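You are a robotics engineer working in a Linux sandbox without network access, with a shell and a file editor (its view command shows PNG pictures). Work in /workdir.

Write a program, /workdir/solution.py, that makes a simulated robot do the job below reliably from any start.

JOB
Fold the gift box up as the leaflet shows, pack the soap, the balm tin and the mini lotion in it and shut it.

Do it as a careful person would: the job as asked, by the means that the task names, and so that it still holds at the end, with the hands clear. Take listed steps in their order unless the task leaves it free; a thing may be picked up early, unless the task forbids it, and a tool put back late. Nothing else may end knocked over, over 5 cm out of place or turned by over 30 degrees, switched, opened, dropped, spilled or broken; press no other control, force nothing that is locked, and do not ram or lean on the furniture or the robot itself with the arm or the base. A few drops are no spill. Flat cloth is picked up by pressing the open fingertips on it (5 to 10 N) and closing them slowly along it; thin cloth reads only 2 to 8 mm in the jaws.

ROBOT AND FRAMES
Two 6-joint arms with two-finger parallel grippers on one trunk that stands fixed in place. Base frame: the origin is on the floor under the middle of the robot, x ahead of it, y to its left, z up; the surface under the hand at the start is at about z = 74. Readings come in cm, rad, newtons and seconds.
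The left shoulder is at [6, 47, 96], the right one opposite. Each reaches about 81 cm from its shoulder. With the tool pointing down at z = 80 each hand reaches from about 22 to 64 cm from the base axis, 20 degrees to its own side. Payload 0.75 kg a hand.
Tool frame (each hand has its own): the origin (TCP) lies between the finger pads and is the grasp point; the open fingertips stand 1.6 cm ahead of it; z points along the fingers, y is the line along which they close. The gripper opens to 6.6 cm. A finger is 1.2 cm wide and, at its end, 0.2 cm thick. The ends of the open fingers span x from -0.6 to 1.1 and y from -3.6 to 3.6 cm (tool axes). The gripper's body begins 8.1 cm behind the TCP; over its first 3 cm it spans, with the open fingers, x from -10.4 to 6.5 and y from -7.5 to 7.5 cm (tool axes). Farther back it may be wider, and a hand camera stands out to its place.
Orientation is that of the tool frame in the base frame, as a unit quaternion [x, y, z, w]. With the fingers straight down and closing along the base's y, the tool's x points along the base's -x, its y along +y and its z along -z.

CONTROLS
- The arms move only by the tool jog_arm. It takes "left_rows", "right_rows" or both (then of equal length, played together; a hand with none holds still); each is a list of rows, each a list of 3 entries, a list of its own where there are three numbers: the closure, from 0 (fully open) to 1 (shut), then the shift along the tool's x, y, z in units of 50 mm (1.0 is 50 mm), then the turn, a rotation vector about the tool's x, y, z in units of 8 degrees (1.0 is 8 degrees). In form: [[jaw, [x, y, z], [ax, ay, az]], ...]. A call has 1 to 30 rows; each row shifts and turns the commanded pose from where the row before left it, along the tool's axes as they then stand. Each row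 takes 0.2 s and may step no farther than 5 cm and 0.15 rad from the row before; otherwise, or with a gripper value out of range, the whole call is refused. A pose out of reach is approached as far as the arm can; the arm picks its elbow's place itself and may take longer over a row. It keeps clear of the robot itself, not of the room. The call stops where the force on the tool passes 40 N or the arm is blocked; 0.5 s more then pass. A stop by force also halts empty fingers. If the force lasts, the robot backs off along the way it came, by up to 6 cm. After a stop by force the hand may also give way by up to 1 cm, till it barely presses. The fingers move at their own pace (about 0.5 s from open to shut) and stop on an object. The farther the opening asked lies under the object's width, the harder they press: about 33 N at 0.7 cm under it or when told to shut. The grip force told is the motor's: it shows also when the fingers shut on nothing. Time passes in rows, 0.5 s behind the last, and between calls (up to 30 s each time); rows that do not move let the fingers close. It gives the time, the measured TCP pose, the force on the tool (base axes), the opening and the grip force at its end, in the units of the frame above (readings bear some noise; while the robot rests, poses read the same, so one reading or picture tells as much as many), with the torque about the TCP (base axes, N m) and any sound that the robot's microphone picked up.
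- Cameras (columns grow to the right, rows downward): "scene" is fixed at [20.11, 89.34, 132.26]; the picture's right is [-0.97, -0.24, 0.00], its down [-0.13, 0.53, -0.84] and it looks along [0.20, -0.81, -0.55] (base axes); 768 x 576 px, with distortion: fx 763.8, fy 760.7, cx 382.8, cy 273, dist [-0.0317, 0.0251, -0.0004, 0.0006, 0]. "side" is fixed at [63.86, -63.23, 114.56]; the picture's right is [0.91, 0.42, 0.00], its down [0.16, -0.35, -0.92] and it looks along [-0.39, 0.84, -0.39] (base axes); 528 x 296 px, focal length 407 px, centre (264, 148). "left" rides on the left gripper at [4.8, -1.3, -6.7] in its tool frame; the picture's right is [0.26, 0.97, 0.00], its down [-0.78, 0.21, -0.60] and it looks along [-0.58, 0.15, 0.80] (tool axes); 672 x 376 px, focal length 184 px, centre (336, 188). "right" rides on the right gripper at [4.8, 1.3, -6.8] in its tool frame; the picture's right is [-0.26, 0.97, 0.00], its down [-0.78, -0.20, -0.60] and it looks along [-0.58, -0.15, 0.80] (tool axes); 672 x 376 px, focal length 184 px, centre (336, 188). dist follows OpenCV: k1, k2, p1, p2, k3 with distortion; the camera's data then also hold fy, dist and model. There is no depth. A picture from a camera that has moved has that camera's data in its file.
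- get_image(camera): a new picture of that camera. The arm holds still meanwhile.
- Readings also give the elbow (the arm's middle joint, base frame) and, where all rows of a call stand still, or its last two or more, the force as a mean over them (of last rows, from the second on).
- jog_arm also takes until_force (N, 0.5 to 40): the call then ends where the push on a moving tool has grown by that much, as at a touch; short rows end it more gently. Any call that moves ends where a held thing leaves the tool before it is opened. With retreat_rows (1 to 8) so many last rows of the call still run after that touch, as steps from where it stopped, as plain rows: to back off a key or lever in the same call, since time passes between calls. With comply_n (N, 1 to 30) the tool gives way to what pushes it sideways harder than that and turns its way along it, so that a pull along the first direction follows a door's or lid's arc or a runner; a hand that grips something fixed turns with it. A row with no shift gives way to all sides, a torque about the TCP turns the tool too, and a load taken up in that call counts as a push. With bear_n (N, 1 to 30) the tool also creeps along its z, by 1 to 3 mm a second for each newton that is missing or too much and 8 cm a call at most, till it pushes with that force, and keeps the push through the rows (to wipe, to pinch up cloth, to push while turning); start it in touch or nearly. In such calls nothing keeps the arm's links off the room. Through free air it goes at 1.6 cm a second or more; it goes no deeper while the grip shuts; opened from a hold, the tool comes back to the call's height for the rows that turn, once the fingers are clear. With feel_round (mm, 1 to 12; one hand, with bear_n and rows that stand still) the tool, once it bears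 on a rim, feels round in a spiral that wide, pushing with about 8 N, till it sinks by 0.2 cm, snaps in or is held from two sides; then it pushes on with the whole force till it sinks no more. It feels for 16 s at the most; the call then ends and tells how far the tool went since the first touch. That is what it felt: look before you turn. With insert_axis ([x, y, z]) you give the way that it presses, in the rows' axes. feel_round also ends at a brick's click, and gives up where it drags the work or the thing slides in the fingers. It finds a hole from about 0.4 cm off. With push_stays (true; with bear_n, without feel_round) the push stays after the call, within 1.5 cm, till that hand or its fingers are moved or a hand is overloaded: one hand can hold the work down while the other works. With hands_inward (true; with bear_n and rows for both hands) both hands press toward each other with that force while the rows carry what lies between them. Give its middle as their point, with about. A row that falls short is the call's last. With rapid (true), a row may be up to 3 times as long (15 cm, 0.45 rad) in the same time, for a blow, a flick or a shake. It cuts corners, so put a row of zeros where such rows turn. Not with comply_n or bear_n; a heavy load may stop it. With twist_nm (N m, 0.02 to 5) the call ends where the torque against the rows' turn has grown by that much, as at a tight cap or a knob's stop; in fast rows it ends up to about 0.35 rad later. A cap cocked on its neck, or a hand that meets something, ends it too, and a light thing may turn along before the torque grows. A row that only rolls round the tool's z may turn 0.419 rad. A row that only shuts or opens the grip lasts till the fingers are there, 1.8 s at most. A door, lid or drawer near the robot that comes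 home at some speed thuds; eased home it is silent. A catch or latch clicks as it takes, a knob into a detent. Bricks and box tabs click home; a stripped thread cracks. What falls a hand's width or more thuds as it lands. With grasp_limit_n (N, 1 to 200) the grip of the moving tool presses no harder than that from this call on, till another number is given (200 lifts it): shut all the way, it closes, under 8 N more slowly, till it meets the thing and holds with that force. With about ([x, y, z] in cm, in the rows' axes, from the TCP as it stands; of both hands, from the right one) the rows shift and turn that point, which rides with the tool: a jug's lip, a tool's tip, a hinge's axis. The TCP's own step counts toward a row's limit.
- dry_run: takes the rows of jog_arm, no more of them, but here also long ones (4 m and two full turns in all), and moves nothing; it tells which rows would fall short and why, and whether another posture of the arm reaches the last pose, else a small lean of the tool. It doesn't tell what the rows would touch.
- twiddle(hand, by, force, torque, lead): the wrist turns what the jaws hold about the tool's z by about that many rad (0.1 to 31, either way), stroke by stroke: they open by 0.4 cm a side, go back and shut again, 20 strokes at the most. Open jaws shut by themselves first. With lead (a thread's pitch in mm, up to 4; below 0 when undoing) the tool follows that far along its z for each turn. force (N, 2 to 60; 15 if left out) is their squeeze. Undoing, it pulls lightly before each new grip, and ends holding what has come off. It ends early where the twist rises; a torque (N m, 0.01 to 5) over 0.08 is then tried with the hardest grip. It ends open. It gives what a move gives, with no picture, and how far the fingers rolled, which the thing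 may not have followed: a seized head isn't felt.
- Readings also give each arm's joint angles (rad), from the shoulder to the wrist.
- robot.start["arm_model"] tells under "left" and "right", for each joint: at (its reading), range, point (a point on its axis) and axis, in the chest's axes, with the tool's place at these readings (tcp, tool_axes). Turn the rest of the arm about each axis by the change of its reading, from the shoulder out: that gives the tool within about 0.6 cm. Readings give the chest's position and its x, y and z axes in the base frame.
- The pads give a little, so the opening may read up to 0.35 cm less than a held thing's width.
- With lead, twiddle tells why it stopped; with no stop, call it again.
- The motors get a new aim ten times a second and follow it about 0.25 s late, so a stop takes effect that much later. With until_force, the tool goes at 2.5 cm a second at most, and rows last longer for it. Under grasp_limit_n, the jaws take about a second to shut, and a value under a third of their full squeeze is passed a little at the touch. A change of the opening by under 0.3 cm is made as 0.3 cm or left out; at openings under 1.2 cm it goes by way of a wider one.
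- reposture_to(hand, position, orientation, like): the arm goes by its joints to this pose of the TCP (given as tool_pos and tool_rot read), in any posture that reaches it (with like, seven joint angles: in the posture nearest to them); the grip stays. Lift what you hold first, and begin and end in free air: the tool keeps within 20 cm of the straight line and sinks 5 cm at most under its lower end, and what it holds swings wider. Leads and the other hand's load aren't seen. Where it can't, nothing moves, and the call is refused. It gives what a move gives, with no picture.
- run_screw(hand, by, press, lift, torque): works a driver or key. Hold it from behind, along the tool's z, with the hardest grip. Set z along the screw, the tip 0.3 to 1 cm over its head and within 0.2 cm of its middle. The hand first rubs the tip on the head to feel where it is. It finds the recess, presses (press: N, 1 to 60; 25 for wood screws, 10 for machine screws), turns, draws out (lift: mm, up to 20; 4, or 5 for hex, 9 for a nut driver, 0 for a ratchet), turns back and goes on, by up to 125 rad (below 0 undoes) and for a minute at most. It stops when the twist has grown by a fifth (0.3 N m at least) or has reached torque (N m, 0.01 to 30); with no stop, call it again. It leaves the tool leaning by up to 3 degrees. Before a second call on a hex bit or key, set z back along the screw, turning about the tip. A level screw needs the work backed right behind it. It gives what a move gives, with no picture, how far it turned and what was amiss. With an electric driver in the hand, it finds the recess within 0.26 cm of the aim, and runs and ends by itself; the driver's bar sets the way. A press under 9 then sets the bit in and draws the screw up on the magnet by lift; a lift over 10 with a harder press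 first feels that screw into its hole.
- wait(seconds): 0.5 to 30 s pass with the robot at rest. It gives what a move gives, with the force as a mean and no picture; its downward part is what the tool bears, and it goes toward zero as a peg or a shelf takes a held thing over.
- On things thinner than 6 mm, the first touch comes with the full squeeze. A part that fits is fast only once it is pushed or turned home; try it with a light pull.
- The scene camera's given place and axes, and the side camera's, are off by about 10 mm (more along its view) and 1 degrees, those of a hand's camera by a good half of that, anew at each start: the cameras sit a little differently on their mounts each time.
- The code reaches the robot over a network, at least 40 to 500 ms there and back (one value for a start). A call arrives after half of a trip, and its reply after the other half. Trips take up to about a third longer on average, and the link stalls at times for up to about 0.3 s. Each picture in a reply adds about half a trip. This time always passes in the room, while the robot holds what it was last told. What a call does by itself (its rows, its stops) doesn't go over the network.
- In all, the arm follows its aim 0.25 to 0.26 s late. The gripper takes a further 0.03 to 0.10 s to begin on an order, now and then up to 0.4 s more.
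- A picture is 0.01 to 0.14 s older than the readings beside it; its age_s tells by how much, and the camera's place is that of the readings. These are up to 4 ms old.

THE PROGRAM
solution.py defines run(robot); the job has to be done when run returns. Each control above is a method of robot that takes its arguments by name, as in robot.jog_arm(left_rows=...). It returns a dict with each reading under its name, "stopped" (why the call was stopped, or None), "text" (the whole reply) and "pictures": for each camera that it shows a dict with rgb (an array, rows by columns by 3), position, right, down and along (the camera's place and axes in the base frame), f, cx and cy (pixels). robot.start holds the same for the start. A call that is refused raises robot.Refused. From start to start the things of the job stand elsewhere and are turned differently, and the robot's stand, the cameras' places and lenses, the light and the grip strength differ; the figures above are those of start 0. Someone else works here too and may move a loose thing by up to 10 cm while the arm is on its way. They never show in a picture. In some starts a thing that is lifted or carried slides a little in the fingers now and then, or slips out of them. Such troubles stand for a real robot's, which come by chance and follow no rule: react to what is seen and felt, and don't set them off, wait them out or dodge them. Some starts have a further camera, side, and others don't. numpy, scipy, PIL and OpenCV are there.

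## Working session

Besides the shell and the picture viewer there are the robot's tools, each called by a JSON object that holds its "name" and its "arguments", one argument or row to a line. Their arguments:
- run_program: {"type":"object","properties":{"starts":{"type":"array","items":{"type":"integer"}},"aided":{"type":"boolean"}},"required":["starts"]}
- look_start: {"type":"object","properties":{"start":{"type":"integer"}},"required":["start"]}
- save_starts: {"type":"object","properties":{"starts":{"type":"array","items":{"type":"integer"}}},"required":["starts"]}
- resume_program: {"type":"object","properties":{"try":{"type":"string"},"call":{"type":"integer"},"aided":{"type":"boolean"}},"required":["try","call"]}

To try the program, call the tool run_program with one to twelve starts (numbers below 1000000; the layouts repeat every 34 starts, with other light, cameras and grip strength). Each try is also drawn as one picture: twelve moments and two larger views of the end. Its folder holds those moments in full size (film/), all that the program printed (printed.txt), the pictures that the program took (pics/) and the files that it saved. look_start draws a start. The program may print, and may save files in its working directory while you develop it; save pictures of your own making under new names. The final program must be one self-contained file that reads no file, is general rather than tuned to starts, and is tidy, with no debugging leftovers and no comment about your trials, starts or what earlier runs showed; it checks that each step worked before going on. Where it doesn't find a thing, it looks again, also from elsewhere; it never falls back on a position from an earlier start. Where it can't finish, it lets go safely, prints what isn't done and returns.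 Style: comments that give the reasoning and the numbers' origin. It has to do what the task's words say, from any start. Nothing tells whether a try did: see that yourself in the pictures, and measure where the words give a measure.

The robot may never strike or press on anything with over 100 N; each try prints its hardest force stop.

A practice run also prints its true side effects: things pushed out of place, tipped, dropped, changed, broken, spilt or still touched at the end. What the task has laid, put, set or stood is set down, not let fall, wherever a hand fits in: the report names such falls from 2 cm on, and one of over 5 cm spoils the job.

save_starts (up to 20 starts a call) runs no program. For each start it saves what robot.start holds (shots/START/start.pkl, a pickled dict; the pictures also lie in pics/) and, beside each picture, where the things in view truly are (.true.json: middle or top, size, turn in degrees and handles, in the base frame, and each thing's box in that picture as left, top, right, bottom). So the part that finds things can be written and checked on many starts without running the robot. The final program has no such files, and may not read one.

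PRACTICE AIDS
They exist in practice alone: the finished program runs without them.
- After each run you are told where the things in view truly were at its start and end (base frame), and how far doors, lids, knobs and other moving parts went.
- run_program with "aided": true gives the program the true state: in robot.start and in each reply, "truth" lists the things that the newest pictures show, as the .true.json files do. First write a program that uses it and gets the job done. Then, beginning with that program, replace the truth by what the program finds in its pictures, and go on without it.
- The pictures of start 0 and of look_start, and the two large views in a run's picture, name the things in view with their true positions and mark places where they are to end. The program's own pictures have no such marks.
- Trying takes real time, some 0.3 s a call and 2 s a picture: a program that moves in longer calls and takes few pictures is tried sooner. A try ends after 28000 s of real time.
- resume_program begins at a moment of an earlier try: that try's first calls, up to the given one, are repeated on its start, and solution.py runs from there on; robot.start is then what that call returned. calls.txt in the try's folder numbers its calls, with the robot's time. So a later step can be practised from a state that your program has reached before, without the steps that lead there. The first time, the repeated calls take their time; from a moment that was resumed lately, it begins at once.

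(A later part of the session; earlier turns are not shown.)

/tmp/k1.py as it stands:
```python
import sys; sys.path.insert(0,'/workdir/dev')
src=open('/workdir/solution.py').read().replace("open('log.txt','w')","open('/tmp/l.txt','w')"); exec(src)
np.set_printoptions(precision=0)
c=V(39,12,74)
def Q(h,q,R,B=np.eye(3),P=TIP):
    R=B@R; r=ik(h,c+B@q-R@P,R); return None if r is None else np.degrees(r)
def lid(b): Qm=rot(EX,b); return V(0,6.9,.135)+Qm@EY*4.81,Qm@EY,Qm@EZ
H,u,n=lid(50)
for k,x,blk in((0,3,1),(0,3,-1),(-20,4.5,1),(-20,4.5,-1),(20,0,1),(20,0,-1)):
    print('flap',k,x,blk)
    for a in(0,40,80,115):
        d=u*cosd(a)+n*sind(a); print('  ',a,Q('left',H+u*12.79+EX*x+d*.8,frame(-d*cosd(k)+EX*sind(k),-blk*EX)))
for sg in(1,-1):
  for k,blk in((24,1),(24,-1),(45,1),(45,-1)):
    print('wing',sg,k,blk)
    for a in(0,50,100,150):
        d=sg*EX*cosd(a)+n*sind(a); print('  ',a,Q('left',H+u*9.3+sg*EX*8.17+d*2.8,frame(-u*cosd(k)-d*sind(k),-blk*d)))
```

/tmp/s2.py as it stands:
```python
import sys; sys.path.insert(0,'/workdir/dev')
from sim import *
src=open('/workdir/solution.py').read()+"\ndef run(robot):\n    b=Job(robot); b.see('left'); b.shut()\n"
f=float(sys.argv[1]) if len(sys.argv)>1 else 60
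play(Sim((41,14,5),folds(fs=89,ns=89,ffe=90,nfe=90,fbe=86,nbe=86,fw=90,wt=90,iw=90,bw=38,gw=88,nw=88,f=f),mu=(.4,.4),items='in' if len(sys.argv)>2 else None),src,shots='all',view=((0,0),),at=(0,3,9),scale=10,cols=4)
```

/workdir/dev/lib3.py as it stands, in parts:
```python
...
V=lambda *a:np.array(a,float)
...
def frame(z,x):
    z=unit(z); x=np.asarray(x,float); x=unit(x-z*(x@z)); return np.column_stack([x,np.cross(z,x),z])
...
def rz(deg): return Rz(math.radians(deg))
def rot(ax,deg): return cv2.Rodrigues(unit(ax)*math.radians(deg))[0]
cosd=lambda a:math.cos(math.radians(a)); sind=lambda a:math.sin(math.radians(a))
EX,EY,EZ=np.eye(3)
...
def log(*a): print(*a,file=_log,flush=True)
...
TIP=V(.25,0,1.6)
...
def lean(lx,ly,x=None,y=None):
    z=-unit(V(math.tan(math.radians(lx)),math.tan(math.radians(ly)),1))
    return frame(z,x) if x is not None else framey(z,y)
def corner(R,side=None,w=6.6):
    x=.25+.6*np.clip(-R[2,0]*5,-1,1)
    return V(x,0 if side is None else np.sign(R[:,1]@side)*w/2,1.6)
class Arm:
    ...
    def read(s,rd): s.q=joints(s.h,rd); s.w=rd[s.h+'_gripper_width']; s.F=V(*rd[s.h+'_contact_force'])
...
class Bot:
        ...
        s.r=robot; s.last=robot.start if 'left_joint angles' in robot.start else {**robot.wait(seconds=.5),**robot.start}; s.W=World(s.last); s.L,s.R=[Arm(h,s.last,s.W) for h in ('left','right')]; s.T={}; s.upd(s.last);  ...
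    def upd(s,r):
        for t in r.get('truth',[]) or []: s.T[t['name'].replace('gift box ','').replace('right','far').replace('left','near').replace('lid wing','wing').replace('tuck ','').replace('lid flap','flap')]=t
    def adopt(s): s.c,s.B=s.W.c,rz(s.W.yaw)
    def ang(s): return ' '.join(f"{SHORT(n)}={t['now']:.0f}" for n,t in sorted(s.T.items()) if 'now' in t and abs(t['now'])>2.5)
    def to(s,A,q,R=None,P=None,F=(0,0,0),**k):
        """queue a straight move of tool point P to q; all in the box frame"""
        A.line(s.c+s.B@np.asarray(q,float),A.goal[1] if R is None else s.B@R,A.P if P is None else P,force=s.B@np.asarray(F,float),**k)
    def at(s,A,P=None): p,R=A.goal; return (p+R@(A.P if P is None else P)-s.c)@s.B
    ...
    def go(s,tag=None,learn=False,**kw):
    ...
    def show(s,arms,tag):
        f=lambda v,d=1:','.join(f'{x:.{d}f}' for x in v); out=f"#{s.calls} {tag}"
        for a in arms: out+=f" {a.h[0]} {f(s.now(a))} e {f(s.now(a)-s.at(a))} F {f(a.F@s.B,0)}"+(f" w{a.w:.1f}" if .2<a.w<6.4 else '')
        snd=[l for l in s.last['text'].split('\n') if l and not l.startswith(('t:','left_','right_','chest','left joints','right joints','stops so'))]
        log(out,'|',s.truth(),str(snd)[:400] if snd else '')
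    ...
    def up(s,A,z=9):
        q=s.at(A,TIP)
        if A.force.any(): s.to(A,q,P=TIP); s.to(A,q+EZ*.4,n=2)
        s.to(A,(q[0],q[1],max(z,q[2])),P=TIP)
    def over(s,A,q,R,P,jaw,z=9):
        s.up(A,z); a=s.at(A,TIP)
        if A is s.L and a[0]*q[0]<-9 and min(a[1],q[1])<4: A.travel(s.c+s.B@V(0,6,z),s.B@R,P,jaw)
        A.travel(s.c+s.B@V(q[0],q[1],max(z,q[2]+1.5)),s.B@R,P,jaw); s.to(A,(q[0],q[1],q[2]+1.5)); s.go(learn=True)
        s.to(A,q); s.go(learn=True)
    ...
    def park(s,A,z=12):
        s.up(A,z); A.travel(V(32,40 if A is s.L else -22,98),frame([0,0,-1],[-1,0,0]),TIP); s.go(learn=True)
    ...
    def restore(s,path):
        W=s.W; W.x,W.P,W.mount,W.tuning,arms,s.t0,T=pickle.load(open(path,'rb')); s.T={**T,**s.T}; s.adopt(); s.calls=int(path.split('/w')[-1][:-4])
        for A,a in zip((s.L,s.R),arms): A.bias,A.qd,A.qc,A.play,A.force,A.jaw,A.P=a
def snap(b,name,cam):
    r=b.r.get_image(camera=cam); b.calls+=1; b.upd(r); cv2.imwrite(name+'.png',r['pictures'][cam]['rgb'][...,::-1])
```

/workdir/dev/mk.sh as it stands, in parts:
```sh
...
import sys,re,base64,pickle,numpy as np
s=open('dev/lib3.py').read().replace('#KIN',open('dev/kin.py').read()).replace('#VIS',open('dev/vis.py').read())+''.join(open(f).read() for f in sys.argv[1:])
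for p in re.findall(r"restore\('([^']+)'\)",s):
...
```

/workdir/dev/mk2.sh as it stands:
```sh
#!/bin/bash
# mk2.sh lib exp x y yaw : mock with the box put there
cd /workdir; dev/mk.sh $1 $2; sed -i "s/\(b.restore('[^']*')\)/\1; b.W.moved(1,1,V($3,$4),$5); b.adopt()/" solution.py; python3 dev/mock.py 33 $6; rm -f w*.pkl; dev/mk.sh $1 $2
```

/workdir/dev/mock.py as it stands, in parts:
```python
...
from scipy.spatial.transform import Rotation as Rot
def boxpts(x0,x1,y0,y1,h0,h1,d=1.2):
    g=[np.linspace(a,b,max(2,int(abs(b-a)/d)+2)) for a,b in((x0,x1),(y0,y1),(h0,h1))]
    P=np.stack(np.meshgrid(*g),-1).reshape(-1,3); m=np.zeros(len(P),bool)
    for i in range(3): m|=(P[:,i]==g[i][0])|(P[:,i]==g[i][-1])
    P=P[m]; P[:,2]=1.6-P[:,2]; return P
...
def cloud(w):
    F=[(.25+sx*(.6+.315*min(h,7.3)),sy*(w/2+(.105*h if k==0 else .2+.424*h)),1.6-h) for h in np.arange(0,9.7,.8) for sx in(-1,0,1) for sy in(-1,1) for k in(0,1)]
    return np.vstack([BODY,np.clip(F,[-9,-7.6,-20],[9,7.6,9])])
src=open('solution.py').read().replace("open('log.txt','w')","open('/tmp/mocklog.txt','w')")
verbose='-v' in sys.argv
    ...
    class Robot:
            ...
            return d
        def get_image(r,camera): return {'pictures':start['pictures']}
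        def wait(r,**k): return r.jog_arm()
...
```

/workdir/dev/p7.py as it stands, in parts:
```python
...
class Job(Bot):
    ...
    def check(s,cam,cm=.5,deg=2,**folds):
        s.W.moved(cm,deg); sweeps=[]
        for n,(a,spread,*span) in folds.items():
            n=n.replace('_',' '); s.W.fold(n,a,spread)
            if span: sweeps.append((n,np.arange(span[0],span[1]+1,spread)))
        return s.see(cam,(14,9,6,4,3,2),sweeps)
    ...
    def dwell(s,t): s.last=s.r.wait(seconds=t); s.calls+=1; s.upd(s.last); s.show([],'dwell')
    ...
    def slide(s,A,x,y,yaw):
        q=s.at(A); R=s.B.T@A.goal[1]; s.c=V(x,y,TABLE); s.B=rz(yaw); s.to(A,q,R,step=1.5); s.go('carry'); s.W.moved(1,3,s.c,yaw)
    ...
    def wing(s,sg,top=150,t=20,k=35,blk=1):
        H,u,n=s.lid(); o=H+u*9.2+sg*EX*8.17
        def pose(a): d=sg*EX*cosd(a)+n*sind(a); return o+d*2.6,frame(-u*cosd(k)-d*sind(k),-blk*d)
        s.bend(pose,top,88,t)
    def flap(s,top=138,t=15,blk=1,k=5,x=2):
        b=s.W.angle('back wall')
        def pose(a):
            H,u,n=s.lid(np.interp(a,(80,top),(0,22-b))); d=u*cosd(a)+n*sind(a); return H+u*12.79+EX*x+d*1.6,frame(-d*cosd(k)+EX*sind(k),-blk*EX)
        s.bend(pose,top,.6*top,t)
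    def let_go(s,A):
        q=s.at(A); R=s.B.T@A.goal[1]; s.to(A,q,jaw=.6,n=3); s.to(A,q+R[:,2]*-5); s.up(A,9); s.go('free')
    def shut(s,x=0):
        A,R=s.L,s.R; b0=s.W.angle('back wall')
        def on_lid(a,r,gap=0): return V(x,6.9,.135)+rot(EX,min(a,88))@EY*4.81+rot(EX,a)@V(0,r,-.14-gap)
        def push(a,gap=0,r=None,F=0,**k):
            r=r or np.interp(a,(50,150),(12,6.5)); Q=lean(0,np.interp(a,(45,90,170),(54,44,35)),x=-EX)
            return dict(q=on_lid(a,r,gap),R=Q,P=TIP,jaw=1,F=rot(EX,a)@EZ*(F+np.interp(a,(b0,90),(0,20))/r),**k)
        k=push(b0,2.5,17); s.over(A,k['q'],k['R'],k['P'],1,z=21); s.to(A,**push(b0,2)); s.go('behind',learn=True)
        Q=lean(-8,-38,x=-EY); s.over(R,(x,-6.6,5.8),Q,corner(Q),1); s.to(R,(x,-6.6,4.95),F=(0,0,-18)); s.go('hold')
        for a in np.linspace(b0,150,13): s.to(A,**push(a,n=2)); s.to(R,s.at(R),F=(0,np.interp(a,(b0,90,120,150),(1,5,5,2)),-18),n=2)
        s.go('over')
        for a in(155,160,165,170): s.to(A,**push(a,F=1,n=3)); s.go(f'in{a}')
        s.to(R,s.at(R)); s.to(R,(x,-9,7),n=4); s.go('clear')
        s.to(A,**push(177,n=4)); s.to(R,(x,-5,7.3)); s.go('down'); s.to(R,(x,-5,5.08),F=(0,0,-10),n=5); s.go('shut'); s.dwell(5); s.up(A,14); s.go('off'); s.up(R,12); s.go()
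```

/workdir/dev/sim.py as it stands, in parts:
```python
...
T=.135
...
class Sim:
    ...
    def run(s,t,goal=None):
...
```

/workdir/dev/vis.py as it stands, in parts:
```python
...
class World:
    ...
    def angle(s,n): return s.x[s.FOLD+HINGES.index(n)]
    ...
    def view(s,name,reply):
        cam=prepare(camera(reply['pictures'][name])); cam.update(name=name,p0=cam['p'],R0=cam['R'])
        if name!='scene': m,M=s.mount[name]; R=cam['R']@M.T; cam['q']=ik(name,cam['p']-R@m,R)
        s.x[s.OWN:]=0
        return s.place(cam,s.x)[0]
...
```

{"name": "resume_program", "arguments": {
  "try": "runs/038_start33",
  "call": 167,
  "aided": true
}}

```text
start 33: the program ran to its end; ended at 572 s after 81 calls; force stops 1, the hardest at 40 N; side effects: none; picture: runs/041_start33/film.png
truly, at the start (base frame, cm): gift box middle [36.6, 10.9, 74.1], turned -13.0 degrees; soap middle [41.5, -20.7, 75.9], turned 107.0 degrees; gift box inside top [36.7, 11.1, 74.3], turned -13.0 degrees; balm tin middle [50.0, -18.1, 75.8], turned 91.0 degrees; mini lotion middle [58.8, -17.5, 75.9], turned -174.0 degrees; gift box front wall middle [34.5, 1.8, 74.1], turned to -0.0 degrees (shut 90.0, open 0.0); gift box left side middle [25.9, 13.5, 74.1], turned to 0.0 degrees (shut 90.0, open 0.0); gift box wall top middle [33.8, -0.8, 74.1], turned to -0.0 degrees (shut 90.0, open 0.0); gift box back wall middle [38.8, 20.0, 74.1], turned to -0.0 degrees (shut 90.0, open 0.0); gift box left front ear middle [23.7, 4.2, 74.1], turned to -0.0 degrees (shut 90.0, open 0.0); gift box inner wall middle [33.2, -3.5, 74.1], turned to 0.0 degrees (shut 90.0, open 0.0); gift box left back ear middle [28.0, 22.5, 74.1], turned to 0.0 degrees (shut 90.0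, open 0.0); gift box right side middle [47.4, 8.4, 74.1], turned to 0.0 degrees (shut 90.0, open 0.0); gift box right front ear middle [45.2, -0.9, 74.1], turned to -0.0 degrees (shut 90.0, open 0.0); gift box right back ear middle [49.5, 17.4, 74.1], turned to 0.0 degrees (shut 90.0, open 0.0); gift box lid middle [40.8, 28.5, 74.1], turned to -0.0 degrees (shut 90.0, open 0.0)
truly, at the end (base frame, cm): gift box middle [41.8, 13.9, 74.1], turned 6.0 degrees; soap middle [41.5, -20.7, 75.9], turned 107.0 degrees; gift box inside top [41.8, 14.1, 74.3], turned 6.0 degrees; balm tin middle [50.0, -18.1, 75.8], turned 91.0 degrees; mini lotion middle [58.8, -17.5, 75.9], turned -174.0 degrees; gift box lid flap middle [42.4, 8.3, 79.4], turned to 92.4 degrees (shut 90.0, open 0.0); gift box lid middle [41.7, 14.8, 80.1], turned to 82.8 degrees (shut 90.0, open 0.0); gift box wall top middle [42.5, 7.4, 79.0], turned to 80.0 degrees (shut 90.0, open 0.0); gift box inner wall middle [42.4, 7.7, 76.7], turned to 99.1 degrees (shut 90.0, open 0.0); gift box front wall middle [42.5, 7.0, 76.6], turned to 89.5 degrees (shut 90.0, open 0.0); gift box left front ear middle [36.7, 6.8, 76.6], turned to 89.6 degrees (shut 90.0, open 0.0); gift box left lid wing middle [31.8, 13.6, 80.3], turned to -3.9 degrees (shut 90.0, open 0.0); gift box right front ear middle [48.2, 8.0, 76.6], turned to 89.6 degrees (shut 90.0, open 0.0); gift box back wall middle [41.1, 21.0, 76.6], turned to 86.4 degrees (shut 90.0, open 0.0); gift box right lid wing middle [50.0, 15.0, 78.4], turned to 87.4 degrees (shut 90.0, open 0.0); gift box left side middle [33.2, 13.1, 76.6], turned to 89.0 degrees (shut 90.0, open 0.0)
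truly, parts that move: gift box front wall turns from 90 (shut) to 0 (open) degrees: -0 at the start, -0 to 91.2 on the way, 89.5 at the end; gift box left side turns from 90 (shut) to 0 (open) degrees: 0 at the start, 0 to 90.1 on the way, 89 at the end; gift box wall top turns from 90 (shut) to 0 (open) degrees: -0 at the start, -0 to 97.6 on the way, 80 at the end; gift box back wall turns from 90 (shut) to 0 (open) degrees: -0 at the start, -1.1 to 90.6 on the way, 86.4 at the end; gift box left front ear turns from 90 (shut) to 0 (open) degrees: -0 at the start, -0 to 102.6 on the way, 89.6 at the end; gift box inner wall turns from 90 (shut) to 0 (open) degrees: 0 at the start, 0 to 112.6 on the way, 99.1 at the end; gift box left back ear turns from 90 (shut) to 0 (open) degrees: 0 at the start, 0 to 90.1 on the way, 90.1 at the end; gift box right side turns from 90 (shut) to 0 (open) degrees: 0 at the start, 0 to 90.1 on the way, 89.1 at the end
```

```bash
cd /workdir; cat > dev/lg <<'E'
#!/bin/bash
# lg [n] : last run's log, constant angles left out
cat ${2:-$(/workdir/dev/L)}/log.txt | sed -E 's/(fbe|ffe|nbe|nfe|fs|ns|fw)=(8[7-9]|9[0-2]) //g; s/iw=(9[7-9]|10[0-2]) //; s/wt=(7[7-9]|8[0-2]) //' | tail -n ${1:-200} | cut -c1-260
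E
chmod +x dev/lg; dev/lg | tail -n +10
```

```text
#182 K10 r 0.2,-6.4,2.1 e 0.2,-0.3,0.4 F -6,-14,4 w1.7 | 0.3,-0.1,0.7 fbe=86 iw=88 nbe=86 
#183 lam5 r 0.3,-6.7,2.1 e 0.3,-0.5,0.3 F 0,0,3 w0.9 | 0.3,-0.0,0.7 fbe=86 iw=112 nbe=86 wt=68 
#184 lam-5 r 0.3,-6.7,2.1 e 0.3,-0.1,0.3 F -2,-7,14 w0.9 | 0.3,-0.0,0.7 fbe=86 nbe=86 
#185 lam13 r 0.3,-6.5,2.0 e 0.3,0.0,0.2 F 6,10,-1 w1.2 | 0.3,-0.0,0.7 fbe=86 iw=109 nbe=86 wt=70 
#186 lam-5 r 0.2,-6.8,2.0 e 0.2,-0.4,0.2 F -6,-11,16 w0.9 | 0.3,-0.1,-0.3 fbe=86 iw=109 nbe=86 wt=71 
#187 lam13 r 0.2,-6.6,2.0 e 0.2,-0.1,0.2 F 4,7,-1 w1.2 | 0.3,-0.1,-0.3 fbe=86 iw=113 nbe=86 wt=63 
#188 lam-6 r 0.1,-6.9,1.8 e 0.1,-0.5,-0.0 F -3,-8,20 w0.9 | 0.2,-0.2,-0.3 fbe=86 nbe=86 ['heard: click, click']
#189 level r 0.1,-6.9,1.7 e 0.1,-0.5,-0.1 F 3,6,-3 w0.9 | 0.2,-0.2,-0.3 fbe=86 nbe=86 
#192 regrip r -4.1,-6.5,3.1 e -0.1,0.1,0.4 F 0,-3,0 w0.8 | 0.3,0.1,-1.3 fbe=86 nbe=86 
#193 carry r -3.9,-6.4,3.1 e 0.1,0.1,0.4 F -2,-6,2 w0.8 | 0.4,0.2,-1.0 fbe=86 nbe=86 
#194 see left n146 0.95 | 0.0,0.0,-0.2 fbe=86 iw=100 nbe=86 wt=80
#196 tilted l -0.0,32.0,7.9 e -0.0,-0.0,-0.1 F -0,-0,1 r -4.0,-7.4,2.9 e 0.3,0.4,0.3 F 2,4,-1 w0.8 | 0.2,-0.1,0.8 T20 fbe=86 nbe=86 
#197 under l 0.1,25.1,7.9 e 0.1,0.1,-0.1 F 1,1,-2 | 0.2,-0.1,0.8 T20 fbe=86 nbe=86 
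#198 up l -0.0,4.0,18.3 e -0.0,-0.1,-0.6 F -3,3,-0 r -3.9,-6.9,3.0 e 0.4,-0.1,0.2 F -3,-6,3 w0.8 | 0.4,-0.1,-0.2 T1 fbe=86 l=11 
#199 dwell | 0.4,-0.1,-0.2 T1 fbe=86 l=11 
#200 rest l 0.0,26.0,23.8 e 0.0,-0.0,-0.2 F 0,-1,-2 r -3.9,-6.7,3.0 e 0.4,0.1,0.3 F -0,-1,3 w0.8 | 0.4,-0.1,-0.2 bw=45 l=11 nbe=86 
#201 carry r -4.3,-6.6,2.9 e 0.0,0.2,0.2 F 4,4,-2 w0.8 | 0.0,0.1,1.0 bw=44 l=11 nbe=86 
#202 see left n289 0.88 bw=51 l=-9 | 0.1,-0.3,-0.0 bw=44 iw=100 l=11 nbe=86 wt=81
#206 grip l 10.8,16.7,10.0 e -0.0,-0.1,-0.1 F 1,1,0 | 0.1,-0.4,-0.0 bw=44 l=-3 nbe=86 
#207 turn l 6.3,16.1,11.1 e 0.3,0.3,0.0 F 3,-4,-0 | 0.4,-0.3,-1.0 T3 bw=44 gw=143 f=-18 nbe=86 
#208 dwell | 0.4,-0.4,-1.0 T3 bw=44 gw=144 f=-17 nbe=86 
#209 rest l 8.1,16.1,20.8 e -0.3,0.0,-0.2 F 1,-0,-1 w2.3 | 0.4,-0.4,-1.0 T3 bw=39 gw=86 f=-7 nbe=86 
#210 see left n131 0.72 fs=93 bw=42 l=-8 gw=93 | 0.2,-0.2,-1.0 T3 bw=39 gw=86 f=-7 iw=100 nbe=86 wt=81
#212 None l -13.3,21.3,12.0 e 0.0,0.1,1.6 F -1,-2,-2 w4.0 | 0.2,-0.2,-1.0 T3 bw=39 gw=86 f=-7 nbe=86 ["left hand out of reach, approached as far as the arm can: row 1 (row 1: the arm would meet the robot's body; short by 1.7 cm and 0.035 rad)"]
#213 None l -13.3,21.3,12.0 e -2.5,3.2,3.6 F -0,-2,-2 w4.0 | 0.2,-0.2,-1.0 T3 bw=39 gw=86 f=-7 nbe=86 ["left hand out of reach, approached as far as the arm can: row 1 (row 1: the arm would meet the robot's body; short by 2.2 cm and 0.035 rad)"]
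#214 grip l -13.3,21.4,11.9 e -2.6,3.2,3.5 F -1,-0,-3 w2.6 | 0.2,-0.2,-1.0 T3 bw=39 gw=86 f=-7 nbe=86 ["left hand out of reach, approached as far as the arm can: row 1 (row 1: the arm would meet the robot's body; short by 2.2 cm and 0.035 rad)"]
#215 turn l -13.3,21.4,11.9 e -7.4,3.9,2.5 F -0,-1,-3 | 0.2,-0.2,-1.0 T3 bw=39 gw=86 f=-7 nbe=86 ["left hand out of reach, approached as far as the arm can: row 1 (row 1: the arm would meet the robot's body; short by 2.8 cm and 0.035 rad)"]
#216 dwell | 0.2,-0.3,-1.0 T3 bw=39 gw=86 f=-7 nbe=86 
#218 rest l -8.3,19.2,19.9 e 0.0,0.6,-1.1 F 0,1,-1 w2.3 | 0.7,-0.7,-2.0 T1 bw=44 gw=86 f=-7 nbe=86 
#219 carry r -4.7,-6.8,3.0 e -0.1,0.1,0.2 F -3,-4,1 w0.8 | -0.2,-0.3,-1.0 bw=44 gw=86 f=-7 nbe=86 
#220 see left n163 0.78 fs=93 fbe=93 bw=49 l=-8 gw=93 nw=88 | 0.0,-0.0,0.2 bw=44 gw=86 f=-7 iw=100 nbe=86 wt=80
#224 grip l 2.0,20.8,13.2 e -0.0,-0.0,-0.1 F -1,0,3 | 0.0,-0.0,0.2 bw=44 gw=86 f=-4 nbe=86 
#225 turn l 2.6,21.9,6.4 e 0.6,-0.4,0.5 F -3,5,2 | 0.3,-0.1,-0.8 bw=19 gw=86 f=132 nbe=86 
#226 dwell | 0.3,-0.2,-0.8 bw=19 gw=86 f=132 nbe=86 
#227 rest l 1.7,16.1,21.4 e 0.2,-0.2,0.4 F -0,-0,-1 w2.3 | 0.3,-0.1,0.2 bw=19 gw=86 f=79 nbe=86 
#228 see left n81 0.88 fbe=93 bw=41 l=-7 gw=92 nw=88 f=82 | -0.0,-0.2,-0.1 bw=19 gw=86 f=79 iw=100 nbe=86 wt=80
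#229 free r -7.7,-6.7,8.9 e -0.1,0.1,-0.1 F -0,1,-2 w2.6 | -0.0,-0.2,-0.1 bw=35 gw=86 f=79 nbe=86 
#230 see left n84 0.87 fbe=93 bw=40 l=-7 gw=92 nw=88 f=83 | -0.0,-0.1,-0.2 bw=35 gw=86 f=79 iw=99 nbe=86 wt=80
#233 behind l 0.1,21.2,9.5 e 0.1,0.1,0.2 F -0,1,2 | -0.0,-0.1,-0.2 bw=35 gw=86 f=79 nbe=86 
#236 hold r -0.0,-6.7,5.1 e -0.0,-0.1,0.1 F -5,-6,25 | -0.0,-0.1,-0.2 bw=35 gw=86 f=79 nbe=86 
#237 over l 0.0,1.5,8.6 e 0.0,-0.1,0.3 F -1,1,4 r -0.0,-6.6,5.1 e -0.0,-0.0,0.2 F -2,-3,23 | -0.0,-0.0,-0.2 bw=90 gw=86 f=79 l=56 nbe=86 
#238 in155 l 0.1,1.4,8.5 e 0.1,0.2,0.7 F -7,8,12 | -0.0,-0.0,-0.2 bw=90 gw=87 f=79 l=57 nbe=86 
#239 in160 l 0.1,1.5,8.4 e 0.1,0.4,1.1 F -10,15,21 | -0.0,-0.0,-0.2 bw=91 gw=87 f=78 l=57 nbe=86 
#240 in165 l 0.4,1.2,8.4 e 0.4,0.4,1.6 F -12,17,26 | 0.3,-0.1,-0.2 bw=91 gw=87 f=77 l=58 nbe=86 
#241 in170 l 0.6,1.1,8.5 e 0.6,0.4,2.3 F -1,1,1 | 0.5,-0.2,-1.2 bw=90 gw=86 f=78 l=57 nbe=86 ['stopped in row 3 (left hand): the force on the tool passed its limit at 40 N (the readings are from after the stop); the commanded pose is now the measured one']
#242 clear r 0.2,-8.1,8.4 e 0.2,0.9,1.4 F 4,4,-1 | 0.6,-0.2,-0.2 bw=90 gw=86 f=61 l=56 nbe=86 
#243 down l 1.4,0.7,6.9 e 1.4,0.1,1.4 F -2,6,10 r 1.1,-6.1,7.1 e 1.1,-1.1,-0.2 F -2,-10,-4 | 1.3,-0.0,1.8 bw=90 gw=87 f=129 l=73 
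#244 shut r -0.2,-4.7,5.3 e -0.2,0.3,0.3 F -2,-1,5 | 0.8,-0.0,1.8 bw=88 gw=88 f=89 l=91 
#245 dwell | 0.8,-0.0,1.8 bw=88 gw=88 f=89 l=91 
#246 off l -0.2,0.7,14.6 e -0.2,0.2,0.6 F 0,-0,-2 | 0.8,-0.0,1.8 bw=88 gw=88 f=89 l=91 nw=-16 
#248 dwell | 0.9,0.2,1.8 bw=86 gw=87 f=92 l=83 nw=-4 
```

View /workdir/runs/041_start33/film.png

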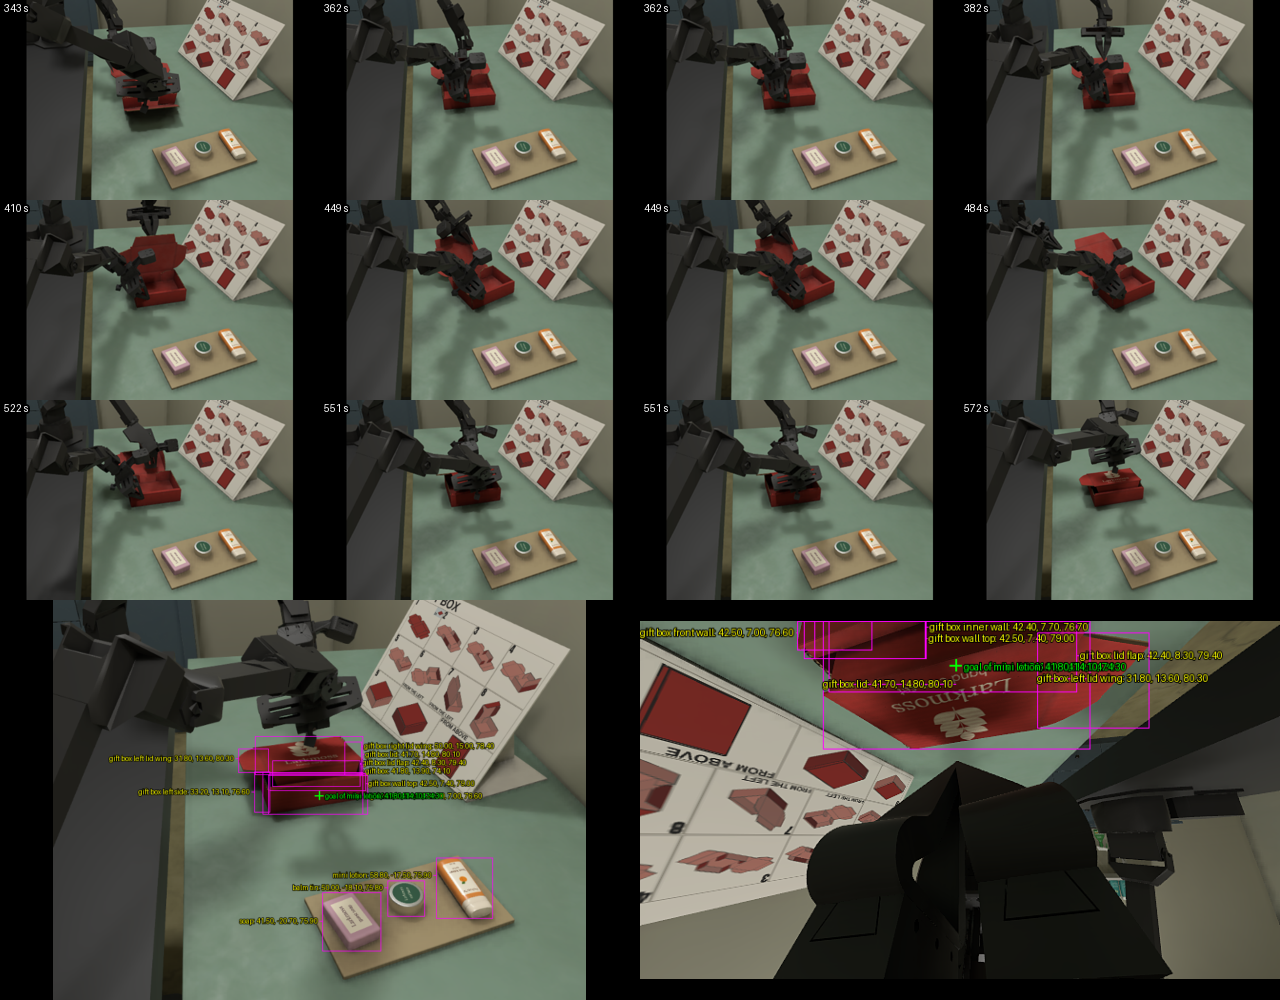

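```bash
cd /workdir
for r in 039 040 041; do grep -E "K8|K9|K10|lam|click|level|rock|press" runs/${r}_start33/log.txt | sed -E 's/(fbe|nbe|fs|ns)=[0-9]+ //g' | cut -c1-200; echo; done
```

```text
#181 K8 r -0.1,-4.9,1.7 e -0.1,-0.4,-0.1 F -0,3,6 w3.8 | 0.3,-0.0,0.7 ffe=90 fw=89 iw=61 nfe=90 wt=97 
#182 K9 r -0.1,-5.8,1.9 e -0.1,0.3,0.6 F -4,-5,1 w2.0 | 0.3,-0.3,0.7 ffe=90 fw=89 iw=63 nfe=90 wt=96 
#183 K10 r -0.1,-6.4,1.8 e -0.1,0.2,0.5 F -5,-8,3 w2.0 | 0.3,-0.3,0.7 ffe=90 fw=89 iw=64 nfe=90 wt=95 
#186 lam10 r -0.1,-6.6,1.9 e -0.1,-0.3,0.4 F 0,-1,3 w1.4 | 0.3,-0.2,0.7 ffe=90 fw=89 iw=93 nfe=90 wt=77 
#187 lam18 r -0.1,-6.6,2.0 e -0.1,-0.3,0.5 F -1,-1,6 w1.4 | 0.3,-0.2,0.7 ffe=90 fw=89 iw=106 nfe=90 wt=66 
#188 lam25 r -0.1,-6.5,2.1 e -0.1,-0.2,0.6 F -2,-3,5 w1.8 | 0.3,-0.2,0.7 ffe=90 fw=89 iw=106 nfe=90 wt=60 

#181 K8 r 0.2,-5.0,1.7 e 0.2,-0.6,-0.1 F -4,-3,6 w3.7 | 0.4,-0.1,0.7 ffe=90 fw=89 iw=62 nfe=90 wt=97 
#182 K9 r 0.1,-5.2,1.8 e 0.1,-0.2,0.1 F -2,1,1 w2.5 | 0.3,-0.2,-0.3 ffe=90 fw=89 iw=62 nfe=90 wt=97 
#183 K10 r 0.2,-6.5,2.0 e 0.2,-0.4,0.3 F -6,-15,4 w1.7 | 0.4,-0.2,0.7 ffe=92 fw=91 iw=90 nfe=92 wt=76 
#184 lam2 r 0.2,-6.8,2.0 e 0.2,-0.6,0.3 F -1,1,4 w0.8 | 0.4,-0.2,0.7 ffe=90 fw=90 iw=111 nfe=90 wt=69 
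#185 lam8 r 0.3,-6.7,2.1 e 0.3,-0.1,0.4 F 4,6,1 w1.0 | 0.4,-0.2,0.7 ffe=90 fw=90 iw=112 nfe=90 wt=68 
#186 lam13 r 0.3,-6.7,2.1 e 0.3,-0.1,0.4 F 3,5,1 w1.2 | 0.4,-0.2,0.7 ffe=90 fw=90 iw=113 nfe=90 wt=63 
#187 lam4 r 0.2,-6.9,2.0 e 0.2,-0.4,0.3 F -3,-8,2 w0.9 | 0.4,-0.2,0.7 ffe=90 fw=90 iw=103 nfe=90 wt=77 
#188 lam-5 r 0.3,-6.9,1.9 e 0.3,-0.3,0.2 F -5,-10,1 w0.9 | 0.4,-0.2,0.7 ffe=90 fw=90 iw=99 nfe=90 wt=81 ['heard: click, click']
#189 lam2 r 0.2,-6.9,1.9 e 0.2,-0.3,0.2 F 4,5,-0 w0.8 | 0.4,-0.2,0.7 ffe=90 fw=90 iw=102 nfe=90 wt=79 
#190 lam8 r 0.2,-6.9,1.9 e 0.2,-0.3,0.2 F 5,8,-1 w1.0 | 0.4,-0.2,-0.3 ffe=90 fw=90 iw=103 nfe=90 wt=77 
#191 lam0 r 0.2,-6.9,1.9 e 0.2,-0.4,0.2 F -3,-8,1 w0.8 | 0.4,-0.3,-0.3 ffe=90 fw=90 iw=102 nfe=90 wt=78 
#192 lam-5 r 0.2,-6.9,1.9 e 0.2,-0.4,0.2 F -3,-9,1 w0.9 | 0.4,-0.3,-0.3 ffe=90 fw=90 iw=101 nfe=90 wt=80 

#181 K8 r 0.3,-4.9,1.8 e 0.3,-0.5,0.0 F -4,-3,4 w3.7 | 0.3,0.1,0.7 ffe=90 fw=89 iw=61 nfe=90 wt=98 
#182 K10 r 0.2,-6.4,2.1 e 0.2,-0.3,0.4 F -6,-14,4 w1.7 | 0.3,-0.1,0.7 ffe=91 fw=91 iw=88 nfe=91 wt=78 
#183 lam5 r 0.3,-6.7,2.1 e 0.3,-0.5,0.3 F 0,0,3 w0.9 | 0.3,-0.0,0.7 ffe=90 fw=90 iw=112 nfe=90 wt=68 
#184 lam-5 r 0.3,-6.7,2.1 e 0.3,-0.1,0.3 F -2,-7,14 w0.9 | 0.3,-0.0,0.7 ffe=90 fw=90 iw=101 nfe=90 wt=79 
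#185 lam13 r 0.3,-6.5,2.0 e 0.3,0.0,0.2 F 6,10,-1 w1.2 | 0.3,-0.0,0.7 ffe=90 fw=90 iw=109 nfe=90 wt=70 
#186 lam-5 r 0.2,-6.8,2.0 e 0.2,-0.4,0.2 F -6,-11,16 w0.9 | 0.3,-0.1,-0.3 ffe=90 fw=90 iw=109 nfe=90 wt=71 
#187 lam13 r 0.2,-6.6,2.0 e 0.2,-0.1,0.2 F 4,7,-1 w1.2 | 0.3,-0.1,-0.3 ffe=90 fw=90 iw=113 nfe=90 wt=63 
#188 lam-6 r 0.1,-6.9,1.8 e 0.1,-0.5,-0.0 F -3,-8,20 w0.9 | 0.2,-0.2,-0.3 ffe=90 fw=90 iw=100 nfe=90 wt=81 ['heard: click, click']
#189 level r 0.1,-6.9,1.7 e 0.1,-0.5,-0.1 F 3,6,-3 w0.9 | 0.2,-0.2,-0.3 ffe=90 fw=90 iw=100 nfe=90 wt=80 
```

```bash
cd /workdir; python3 - <<'E'
s=open('dev/lib3.py').read()
s=s.replace("    def upd(s,r):\n","    def upd(s,r):\n        for t in s.T.values(): t['old']=1\n")
s=s.replace("""{t['now']:.0f}" for n,t""","""{t['now']:.0f}{'?'*t.get('old',0)}" for n,t""")
open('dev/lib3.py','w').write(s)
s=open('dev/p7.py').read()
i=s.index("    def shut(")
s=s[:i]+'''    def shut(s,x=0):
        A,R=s.L,s.R; b0=s.W.angle('back wall'); f0=s.W.angle('flap')
        def on_lid(a,r,gap=0): return V(x,6.9,.135)+rot(EX,min(a,87))@EY*4.81+rot(EX,a)@V(0,r,-.14-gap)
        def push(a,gap=0,r=None,fy=0,**k):
            r=r or np.interp(a,(50,145),(11.5,5.3)); q=on_lid(a,r,gap); lam=np.interp(a,(50,90,150,168),(52,44,44,38)); Q=rot(EX,-lam)@frame(-EZ,-EX)
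            return dict(q=q,R=Q,P=V(.25,-np.sign(Q[1,1])*3.5,1.6),jaw=0,F=rot(EX,a)@EZ*np.interp(a,(b0,90),(0,20))/r+EY*fy,**k)
        k=push(b0,2.5,16); s.over(A,k['q'],k['R'],k['P'],0,z=21); s.to(A,**push(b0,2)); s.go('behind',learn=True)
        Q=lean(-10,-45,x=-EY); s.over(R,(x,-6.55,5.8),Q,corner(Q),1); s.to(R,(x,-6.55,4.95),F=(0,0,-18)); s.go('hold')
        for a in np.linspace(b0,144,13): s.to(A,**push(a,n=2)); s.to(R,s.at(R),F=(0,np.interp(a,(b0,90,120,144),(1,5,5,1)),-18),n=2)
        s.go('over'); s.to(R,s.at(R)); s.to(R,(x,-10,7),n=3); s.go('clear'); s.to(A,**push(155,n=5)); s.to(R,(x,-11,11)); s.go('lower',learn=True)
        def on_flap(a,f,r,gap=0,F=0,**k): G=rot(EX,a+f); return dict(q=on_lid(a,12.79,-.14)+G@V(0,r,-.14-gap),R=Q,P=V(.25-.6*np.interp(a+f,(215,235),(0,1)),0,1.6),F=G@EZ*F,**k)
        s.to(R,**on_flap(155,f0,2.8,1.2)); s.go('front',learn=True)
        for f in np.linspace(f0,106,6): F=(f-f0)/(106-f0)*5; s.to(R,**on_flap(155,f,2.7,F=F,n=2)); s.to(A,**push(155,fy=-F*.7,n=2))
        s.go('tuck')
        for a,r in((159,2.4),(163,1.9),(166,1.4)): s.to(R,**on_flap(a,104,r,F=6,n=3)); s.to(A,**push(a,fy=-4,n=3))
        s.go('in'); s.to(R,(x,-8,8)); s.to(A,**push(166,n=3)); s.to(R,(x,-7.5,10)); s.to(R,on_lid(166,11.3,1.2),P=corner(Q)); s.go('free')
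        s.to(R,on_lid(166,11.3)); s.go(); s.to(R,on_lid(180,11.5),F=(0,0,-10),n=8); s.to(A,s.at(A)+V(0,1,1.5),n=4); s.go('shut'); s.dwell(5); s.up(R,12); s.up(A,14); s.go('off')
'''
s=s.replace("def flap(s,top=138,t=15,","def flap(s,top=110,t=2,")
s=s.replace("np.interp(a,(80,top),(0,22-b))","np.interp(a,(60,top),(0,min(0,148-top-b)))")
open('dev/p7.py','w').write(s)
open('dev/e27.py','w').write('''def run(robot):
    b=Job(robot); L,R=b.L,b.R; b.restore('runs/041_start33/w210.pkl')
    b.wing(-1,blk=-1); b.slide(R,41,14,5); b.check('left',1,3,back_wall=(45,4),lid=(0,2),near_wing=(88,8)); b.flap(); b.check('left',back_wall=(45,6),lid=(0,2),flap=(62,8))
    b.let_go(R); b.check('left',back_wall=(45,6),lid=(0,2)); b.shut(); b.park(L); b.park(R); b.dwell(3); b.dwell(20); snap(b,'end','scene'); b.show([],'end')
''')
s=open('dev/mock.py').read()
s=s.replace("def get_image(r,camera): return {'pictures':start['pictures']}","def get_image(r,camera): return {'pictures':{camera:start['pictures']['scene']}}").replace("open('log.txt','w')\",\"open('/tmp/mocklog.txt','w')\")","open('log.txt','w')\",\"open('/tmp/mocklog.txt','w')\").replace('cv2.imwrite(name+','cv2.imwrite(\"/tmp/\"+name+')")
open('dev/mock.py','w').write(s)
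E
dev/mk2.sh dev/p7.py dev/e27.py 45 13 22; python3 /tmp/s2.py 60 in | sed -E 's/(fbe|ffe|nbe|nfe|fs|ns|fw|iw|wt|gw|nw)=(8[5-9]|9[0-2]) //g' | tail -n +5| cut -c1-230
```

```text
33 210 None {'lq35': 0.1, 'lplat': -0.5}
33 212 None {'lplat': -2.0}
33 213 None {'lplat': -2.5}
33 214 grip {'lplat': -2.5}
33 215 turn {'lq4': 1.2, 'lq35': 0.1, 'lplat': -2.5}
       right back ear/back wall:2 left back ear/back wall:2 wall top/RF1:22 lid/LF-1:4
#8 clear r 0.1,-9.9,7.2 e 0.1,0.1,0.2 F 14,14,-6 | -0.1,-6.8,-0.2 bw=61 f=60 l=28 
#9 lower l -0.3,2.5,6.9 e -0.3,0.0,-0.4 F -11,7,9 r 0.1,-10.9,11.2 e 0.1,0.1,0.2 F 13,12,-6 | -0.1,-7.3,-0.2 bw=59 f=60 l=27 
       mini lotion/base:3
#10 front r -0.0,-7.5,9.8 e -0.0,-0.0,0.0 F -15,-15,5 | -0.1,-7.5,-0.2 bw=57 f=60 l=26 
#11 tuck l -0.4,2.0,7.0 e -0.4,-0.4,-0.3 F -7,5,4 r -1.1,-4.0,7.9 e -1.1,1.0,0.2 F -15,-17,5 | -0.1,-8.0,-0.3 bw=57 f=60 l=26 
       lid/LF-1:1
#12 in l -0.3,1.5,6.5 e -0.3,-0.5,0.2 F -11,8,8 r -1.3,-4.1,7.1 e -1.3,1.3,0.5 F 1,1,7 | -0.0,-8.5,-0.5 bw=57 f=60 l=26 
       mini lotion/base:1 lid/LF-1:2
#13 free l -0.1,1.9,6.4 e -0.1,-0.2,0.0 F -9,5,8 r -0.0,-3.5,9.0 e -0.0,-0.0,-0.0 F -18,-20,4 | -0.0,-8.5,-0.5 bw=54 f=60 l=25 
       mini lotion/base:1
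#15 shut l 0.3,3.0,8.3 e 0.3,-0.0,0.4 F 10,-7,-10 r -0.6,-4.9,3.3 e -0.6,-0.6,-1.8 F 0,1,10 | -0.0,-8.5,-0.1 bw=50 f=60 l=24 
       right cam/wall top:13
#16 dwell | 0.2,-8.5,0.9 bw=50 f=60 l=24 
       soap/base:1 balm tin/base:1 right cam/wall top:14
#17 off l 0.2,5.8,14.4 e 0.2,0.0,0.4 F 1,-1,-10 r 0.1,-4.1,12.0 e 0.2,-0.1,-0.0 F -0,-1,-7 | 0.2,-8.5,1.0 bw=55 f=60 l=27 
```

```bash
cd /workdir; sed -i 's/mu=(.4,.4)/mu=(.9,.6)/' /tmp/s2.py; python3 /tmp/s2.py 60 in | sed -E 's/(fbe|ffe|nbe|nfe|fs|ns|fw|iw|wt|gw|nw)=(8[5-9]|9[0-2]) //g' | tail -n +5| cut -c1-230
cat > /tmp/k2.py <<'E'
exec(open('/tmp/k1.py').read().split("H,u,n=lid(50)")[0]); m=open('/workdir/dev/mock.py').read(); exec(m[m.index('def boxpts'):m.index('src=')]); CL=cloud(4)
res=[]
for cx in(42,45):
  for yaw in(0,8,15,22):
   for t in(0,12,20):
    for k in(28,35):
     H,u,n=lid(44); c=V(cx,13,74); B=rz(yaw)@rot(EX,t); c=c+rz(yaw)@V(0,-7,0)-B@V(0,-7,0); r=Q('right',V(-4,-6.56,2.8),rot(EY,-36)@frame(-EZ,-EX),B)
     out=[]
     for sg in(1,-1):
      l=[]; pl=99
      for a in range(0,151,10):
        d=sg*EX*cosd(a)+n*sind(a); q=H+u*9.2+sg*EX*8.17+d*2.6; R=frame(-u*cosd(k)-d*sind(k),-d); l.append(Q('left',q,R,B)); P=c+(q+(CL-TIP)@R.T)@B.T; pl=min(pl,np.maximum(P[:,0]-17,P[:,2]-83.3).min())
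      l=np.array(l); out+=[l[:,4].min(),l[:,4].max(),np.abs(np.diff(l[:,5])).max(),pl]
     res.append([cx,yaw,t,k,r[1],r[4]]+out)
res=np.array(res); key=np.min([res[:,5]-10,res[:,6]-10,res[:,10]-10,res[:,13]*4],0)
print(res[np.argsort(-key)[:12]])
E
python3 /tmp/k2.py
```

```text
       wall top/RF1:26 lid/LF-1:4
#8 clear r 0.1,-9.9,7.2 e 0.1,0.1,0.2 F 14,14,-6 | 0.1,0.2,0.7 bw=91 f=60 l=55 
       lid/LF-1:3
#9 lower l -0.0,2.1,7.5 e -0.0,-0.3,0.2 F -10,6,12 r 0.1,-10.9,11.2 e 0.1,0.1,0.2 F 13,12,-6 | 0.1,-0.4,0.6 bw=90 f=60 l=63 
       lid/LF-1:4
#10 front r -0.0,-7.5,9.8 e -0.0,-0.0,0.0 F -15,-15,5 | 0.1,-0.6,0.6 bw=86 f=60 l=67 
       lid/LF-1:4
#11 tuck l -0.1,2.2,7.2 e -0.1,-0.2,-0.1 F -3,4,9 r 0.1,-5.2,7.6 e 0.1,-0.2,-0.1 F -17,-24,7 | 0.2,-0.3,0.9 bw=84 f=103 l=74 
       right back ear/right lid wing:3 left back ear/left lid wing:3 lid/LF-1:5 lid flap/RF1:7
#12 in l -0.0,1.9,6.6 e -0.0,-0.2,0.3 F -11,10,14 r 0.1,-5.7,6.2 e 0.1,-0.3,-0.4 F 1,-5,6 | 0.1,-0.2,0.9 bw=85 f=96 l=79 
       right back ear/right lid wing:2 left back ear/left lid wing:2 lid/LF-1:9 lid flap/RF1:6
#13 free l -0.1,1.7,6.5 e -0.1,-0.4,0.1 F -6,1,12 r -0.0,-3.5,9.0 e -0.0,-0.0,-0.0 F -18,-20,4 | 0.1,-0.2,0.7 bw=85 f=90 l=81 
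       right back ear/right lid wing:3 left back ear/left lid wing:3 inner wall/lid flap:3 lid/LF-1:7
#15 shut l 0.0,3.4,7.6 e 0.0,0.3,-0.2 F 10,-6,-10 r -0.2,-4.6,4.3 e -0.2,-0.2,-0.8 F -2,-1,13 | 0.0,-0.2,1.2 bw=87 f=80 l=97 
       right back ear/right lid wing:1 left back ear/left lid wing:1 inner wall/lid flap:4 lid/RF1:3
#16 dwell | -0.3,0.3,4.1 bw=87 f=80 l=97 
       soap/base:2 inner wall/lid flap:1 lid/RF1:19
#17 off l 0.1,6.1,13.8 e 0.1,0.3,-0.2 F 1,-2,-10 r -0.1,-3.9,12.0 e 0.0,-0.0,-0.0 F -1,-0,-7 | -0.3,0.3,4.4 bw=87 f=80 l=96 
       right back ear/right lid wing:1 left back ear/left lid wing:1 inner wall/lid flap:2Traceback (most recent call last):
  File "/tmp/k2.py", line 13, in <module>
    l=np.array(l); out+=[l[:,4].min(),l[:,4].max(),np.abs(np.diff(l[:,5])).max(),pl]
ValueError: setting an array element with a sequence. The requested array has an inhomogeneous shape after 1 dimensions. The detected shape was (16,) + inhomogeneous part.
```

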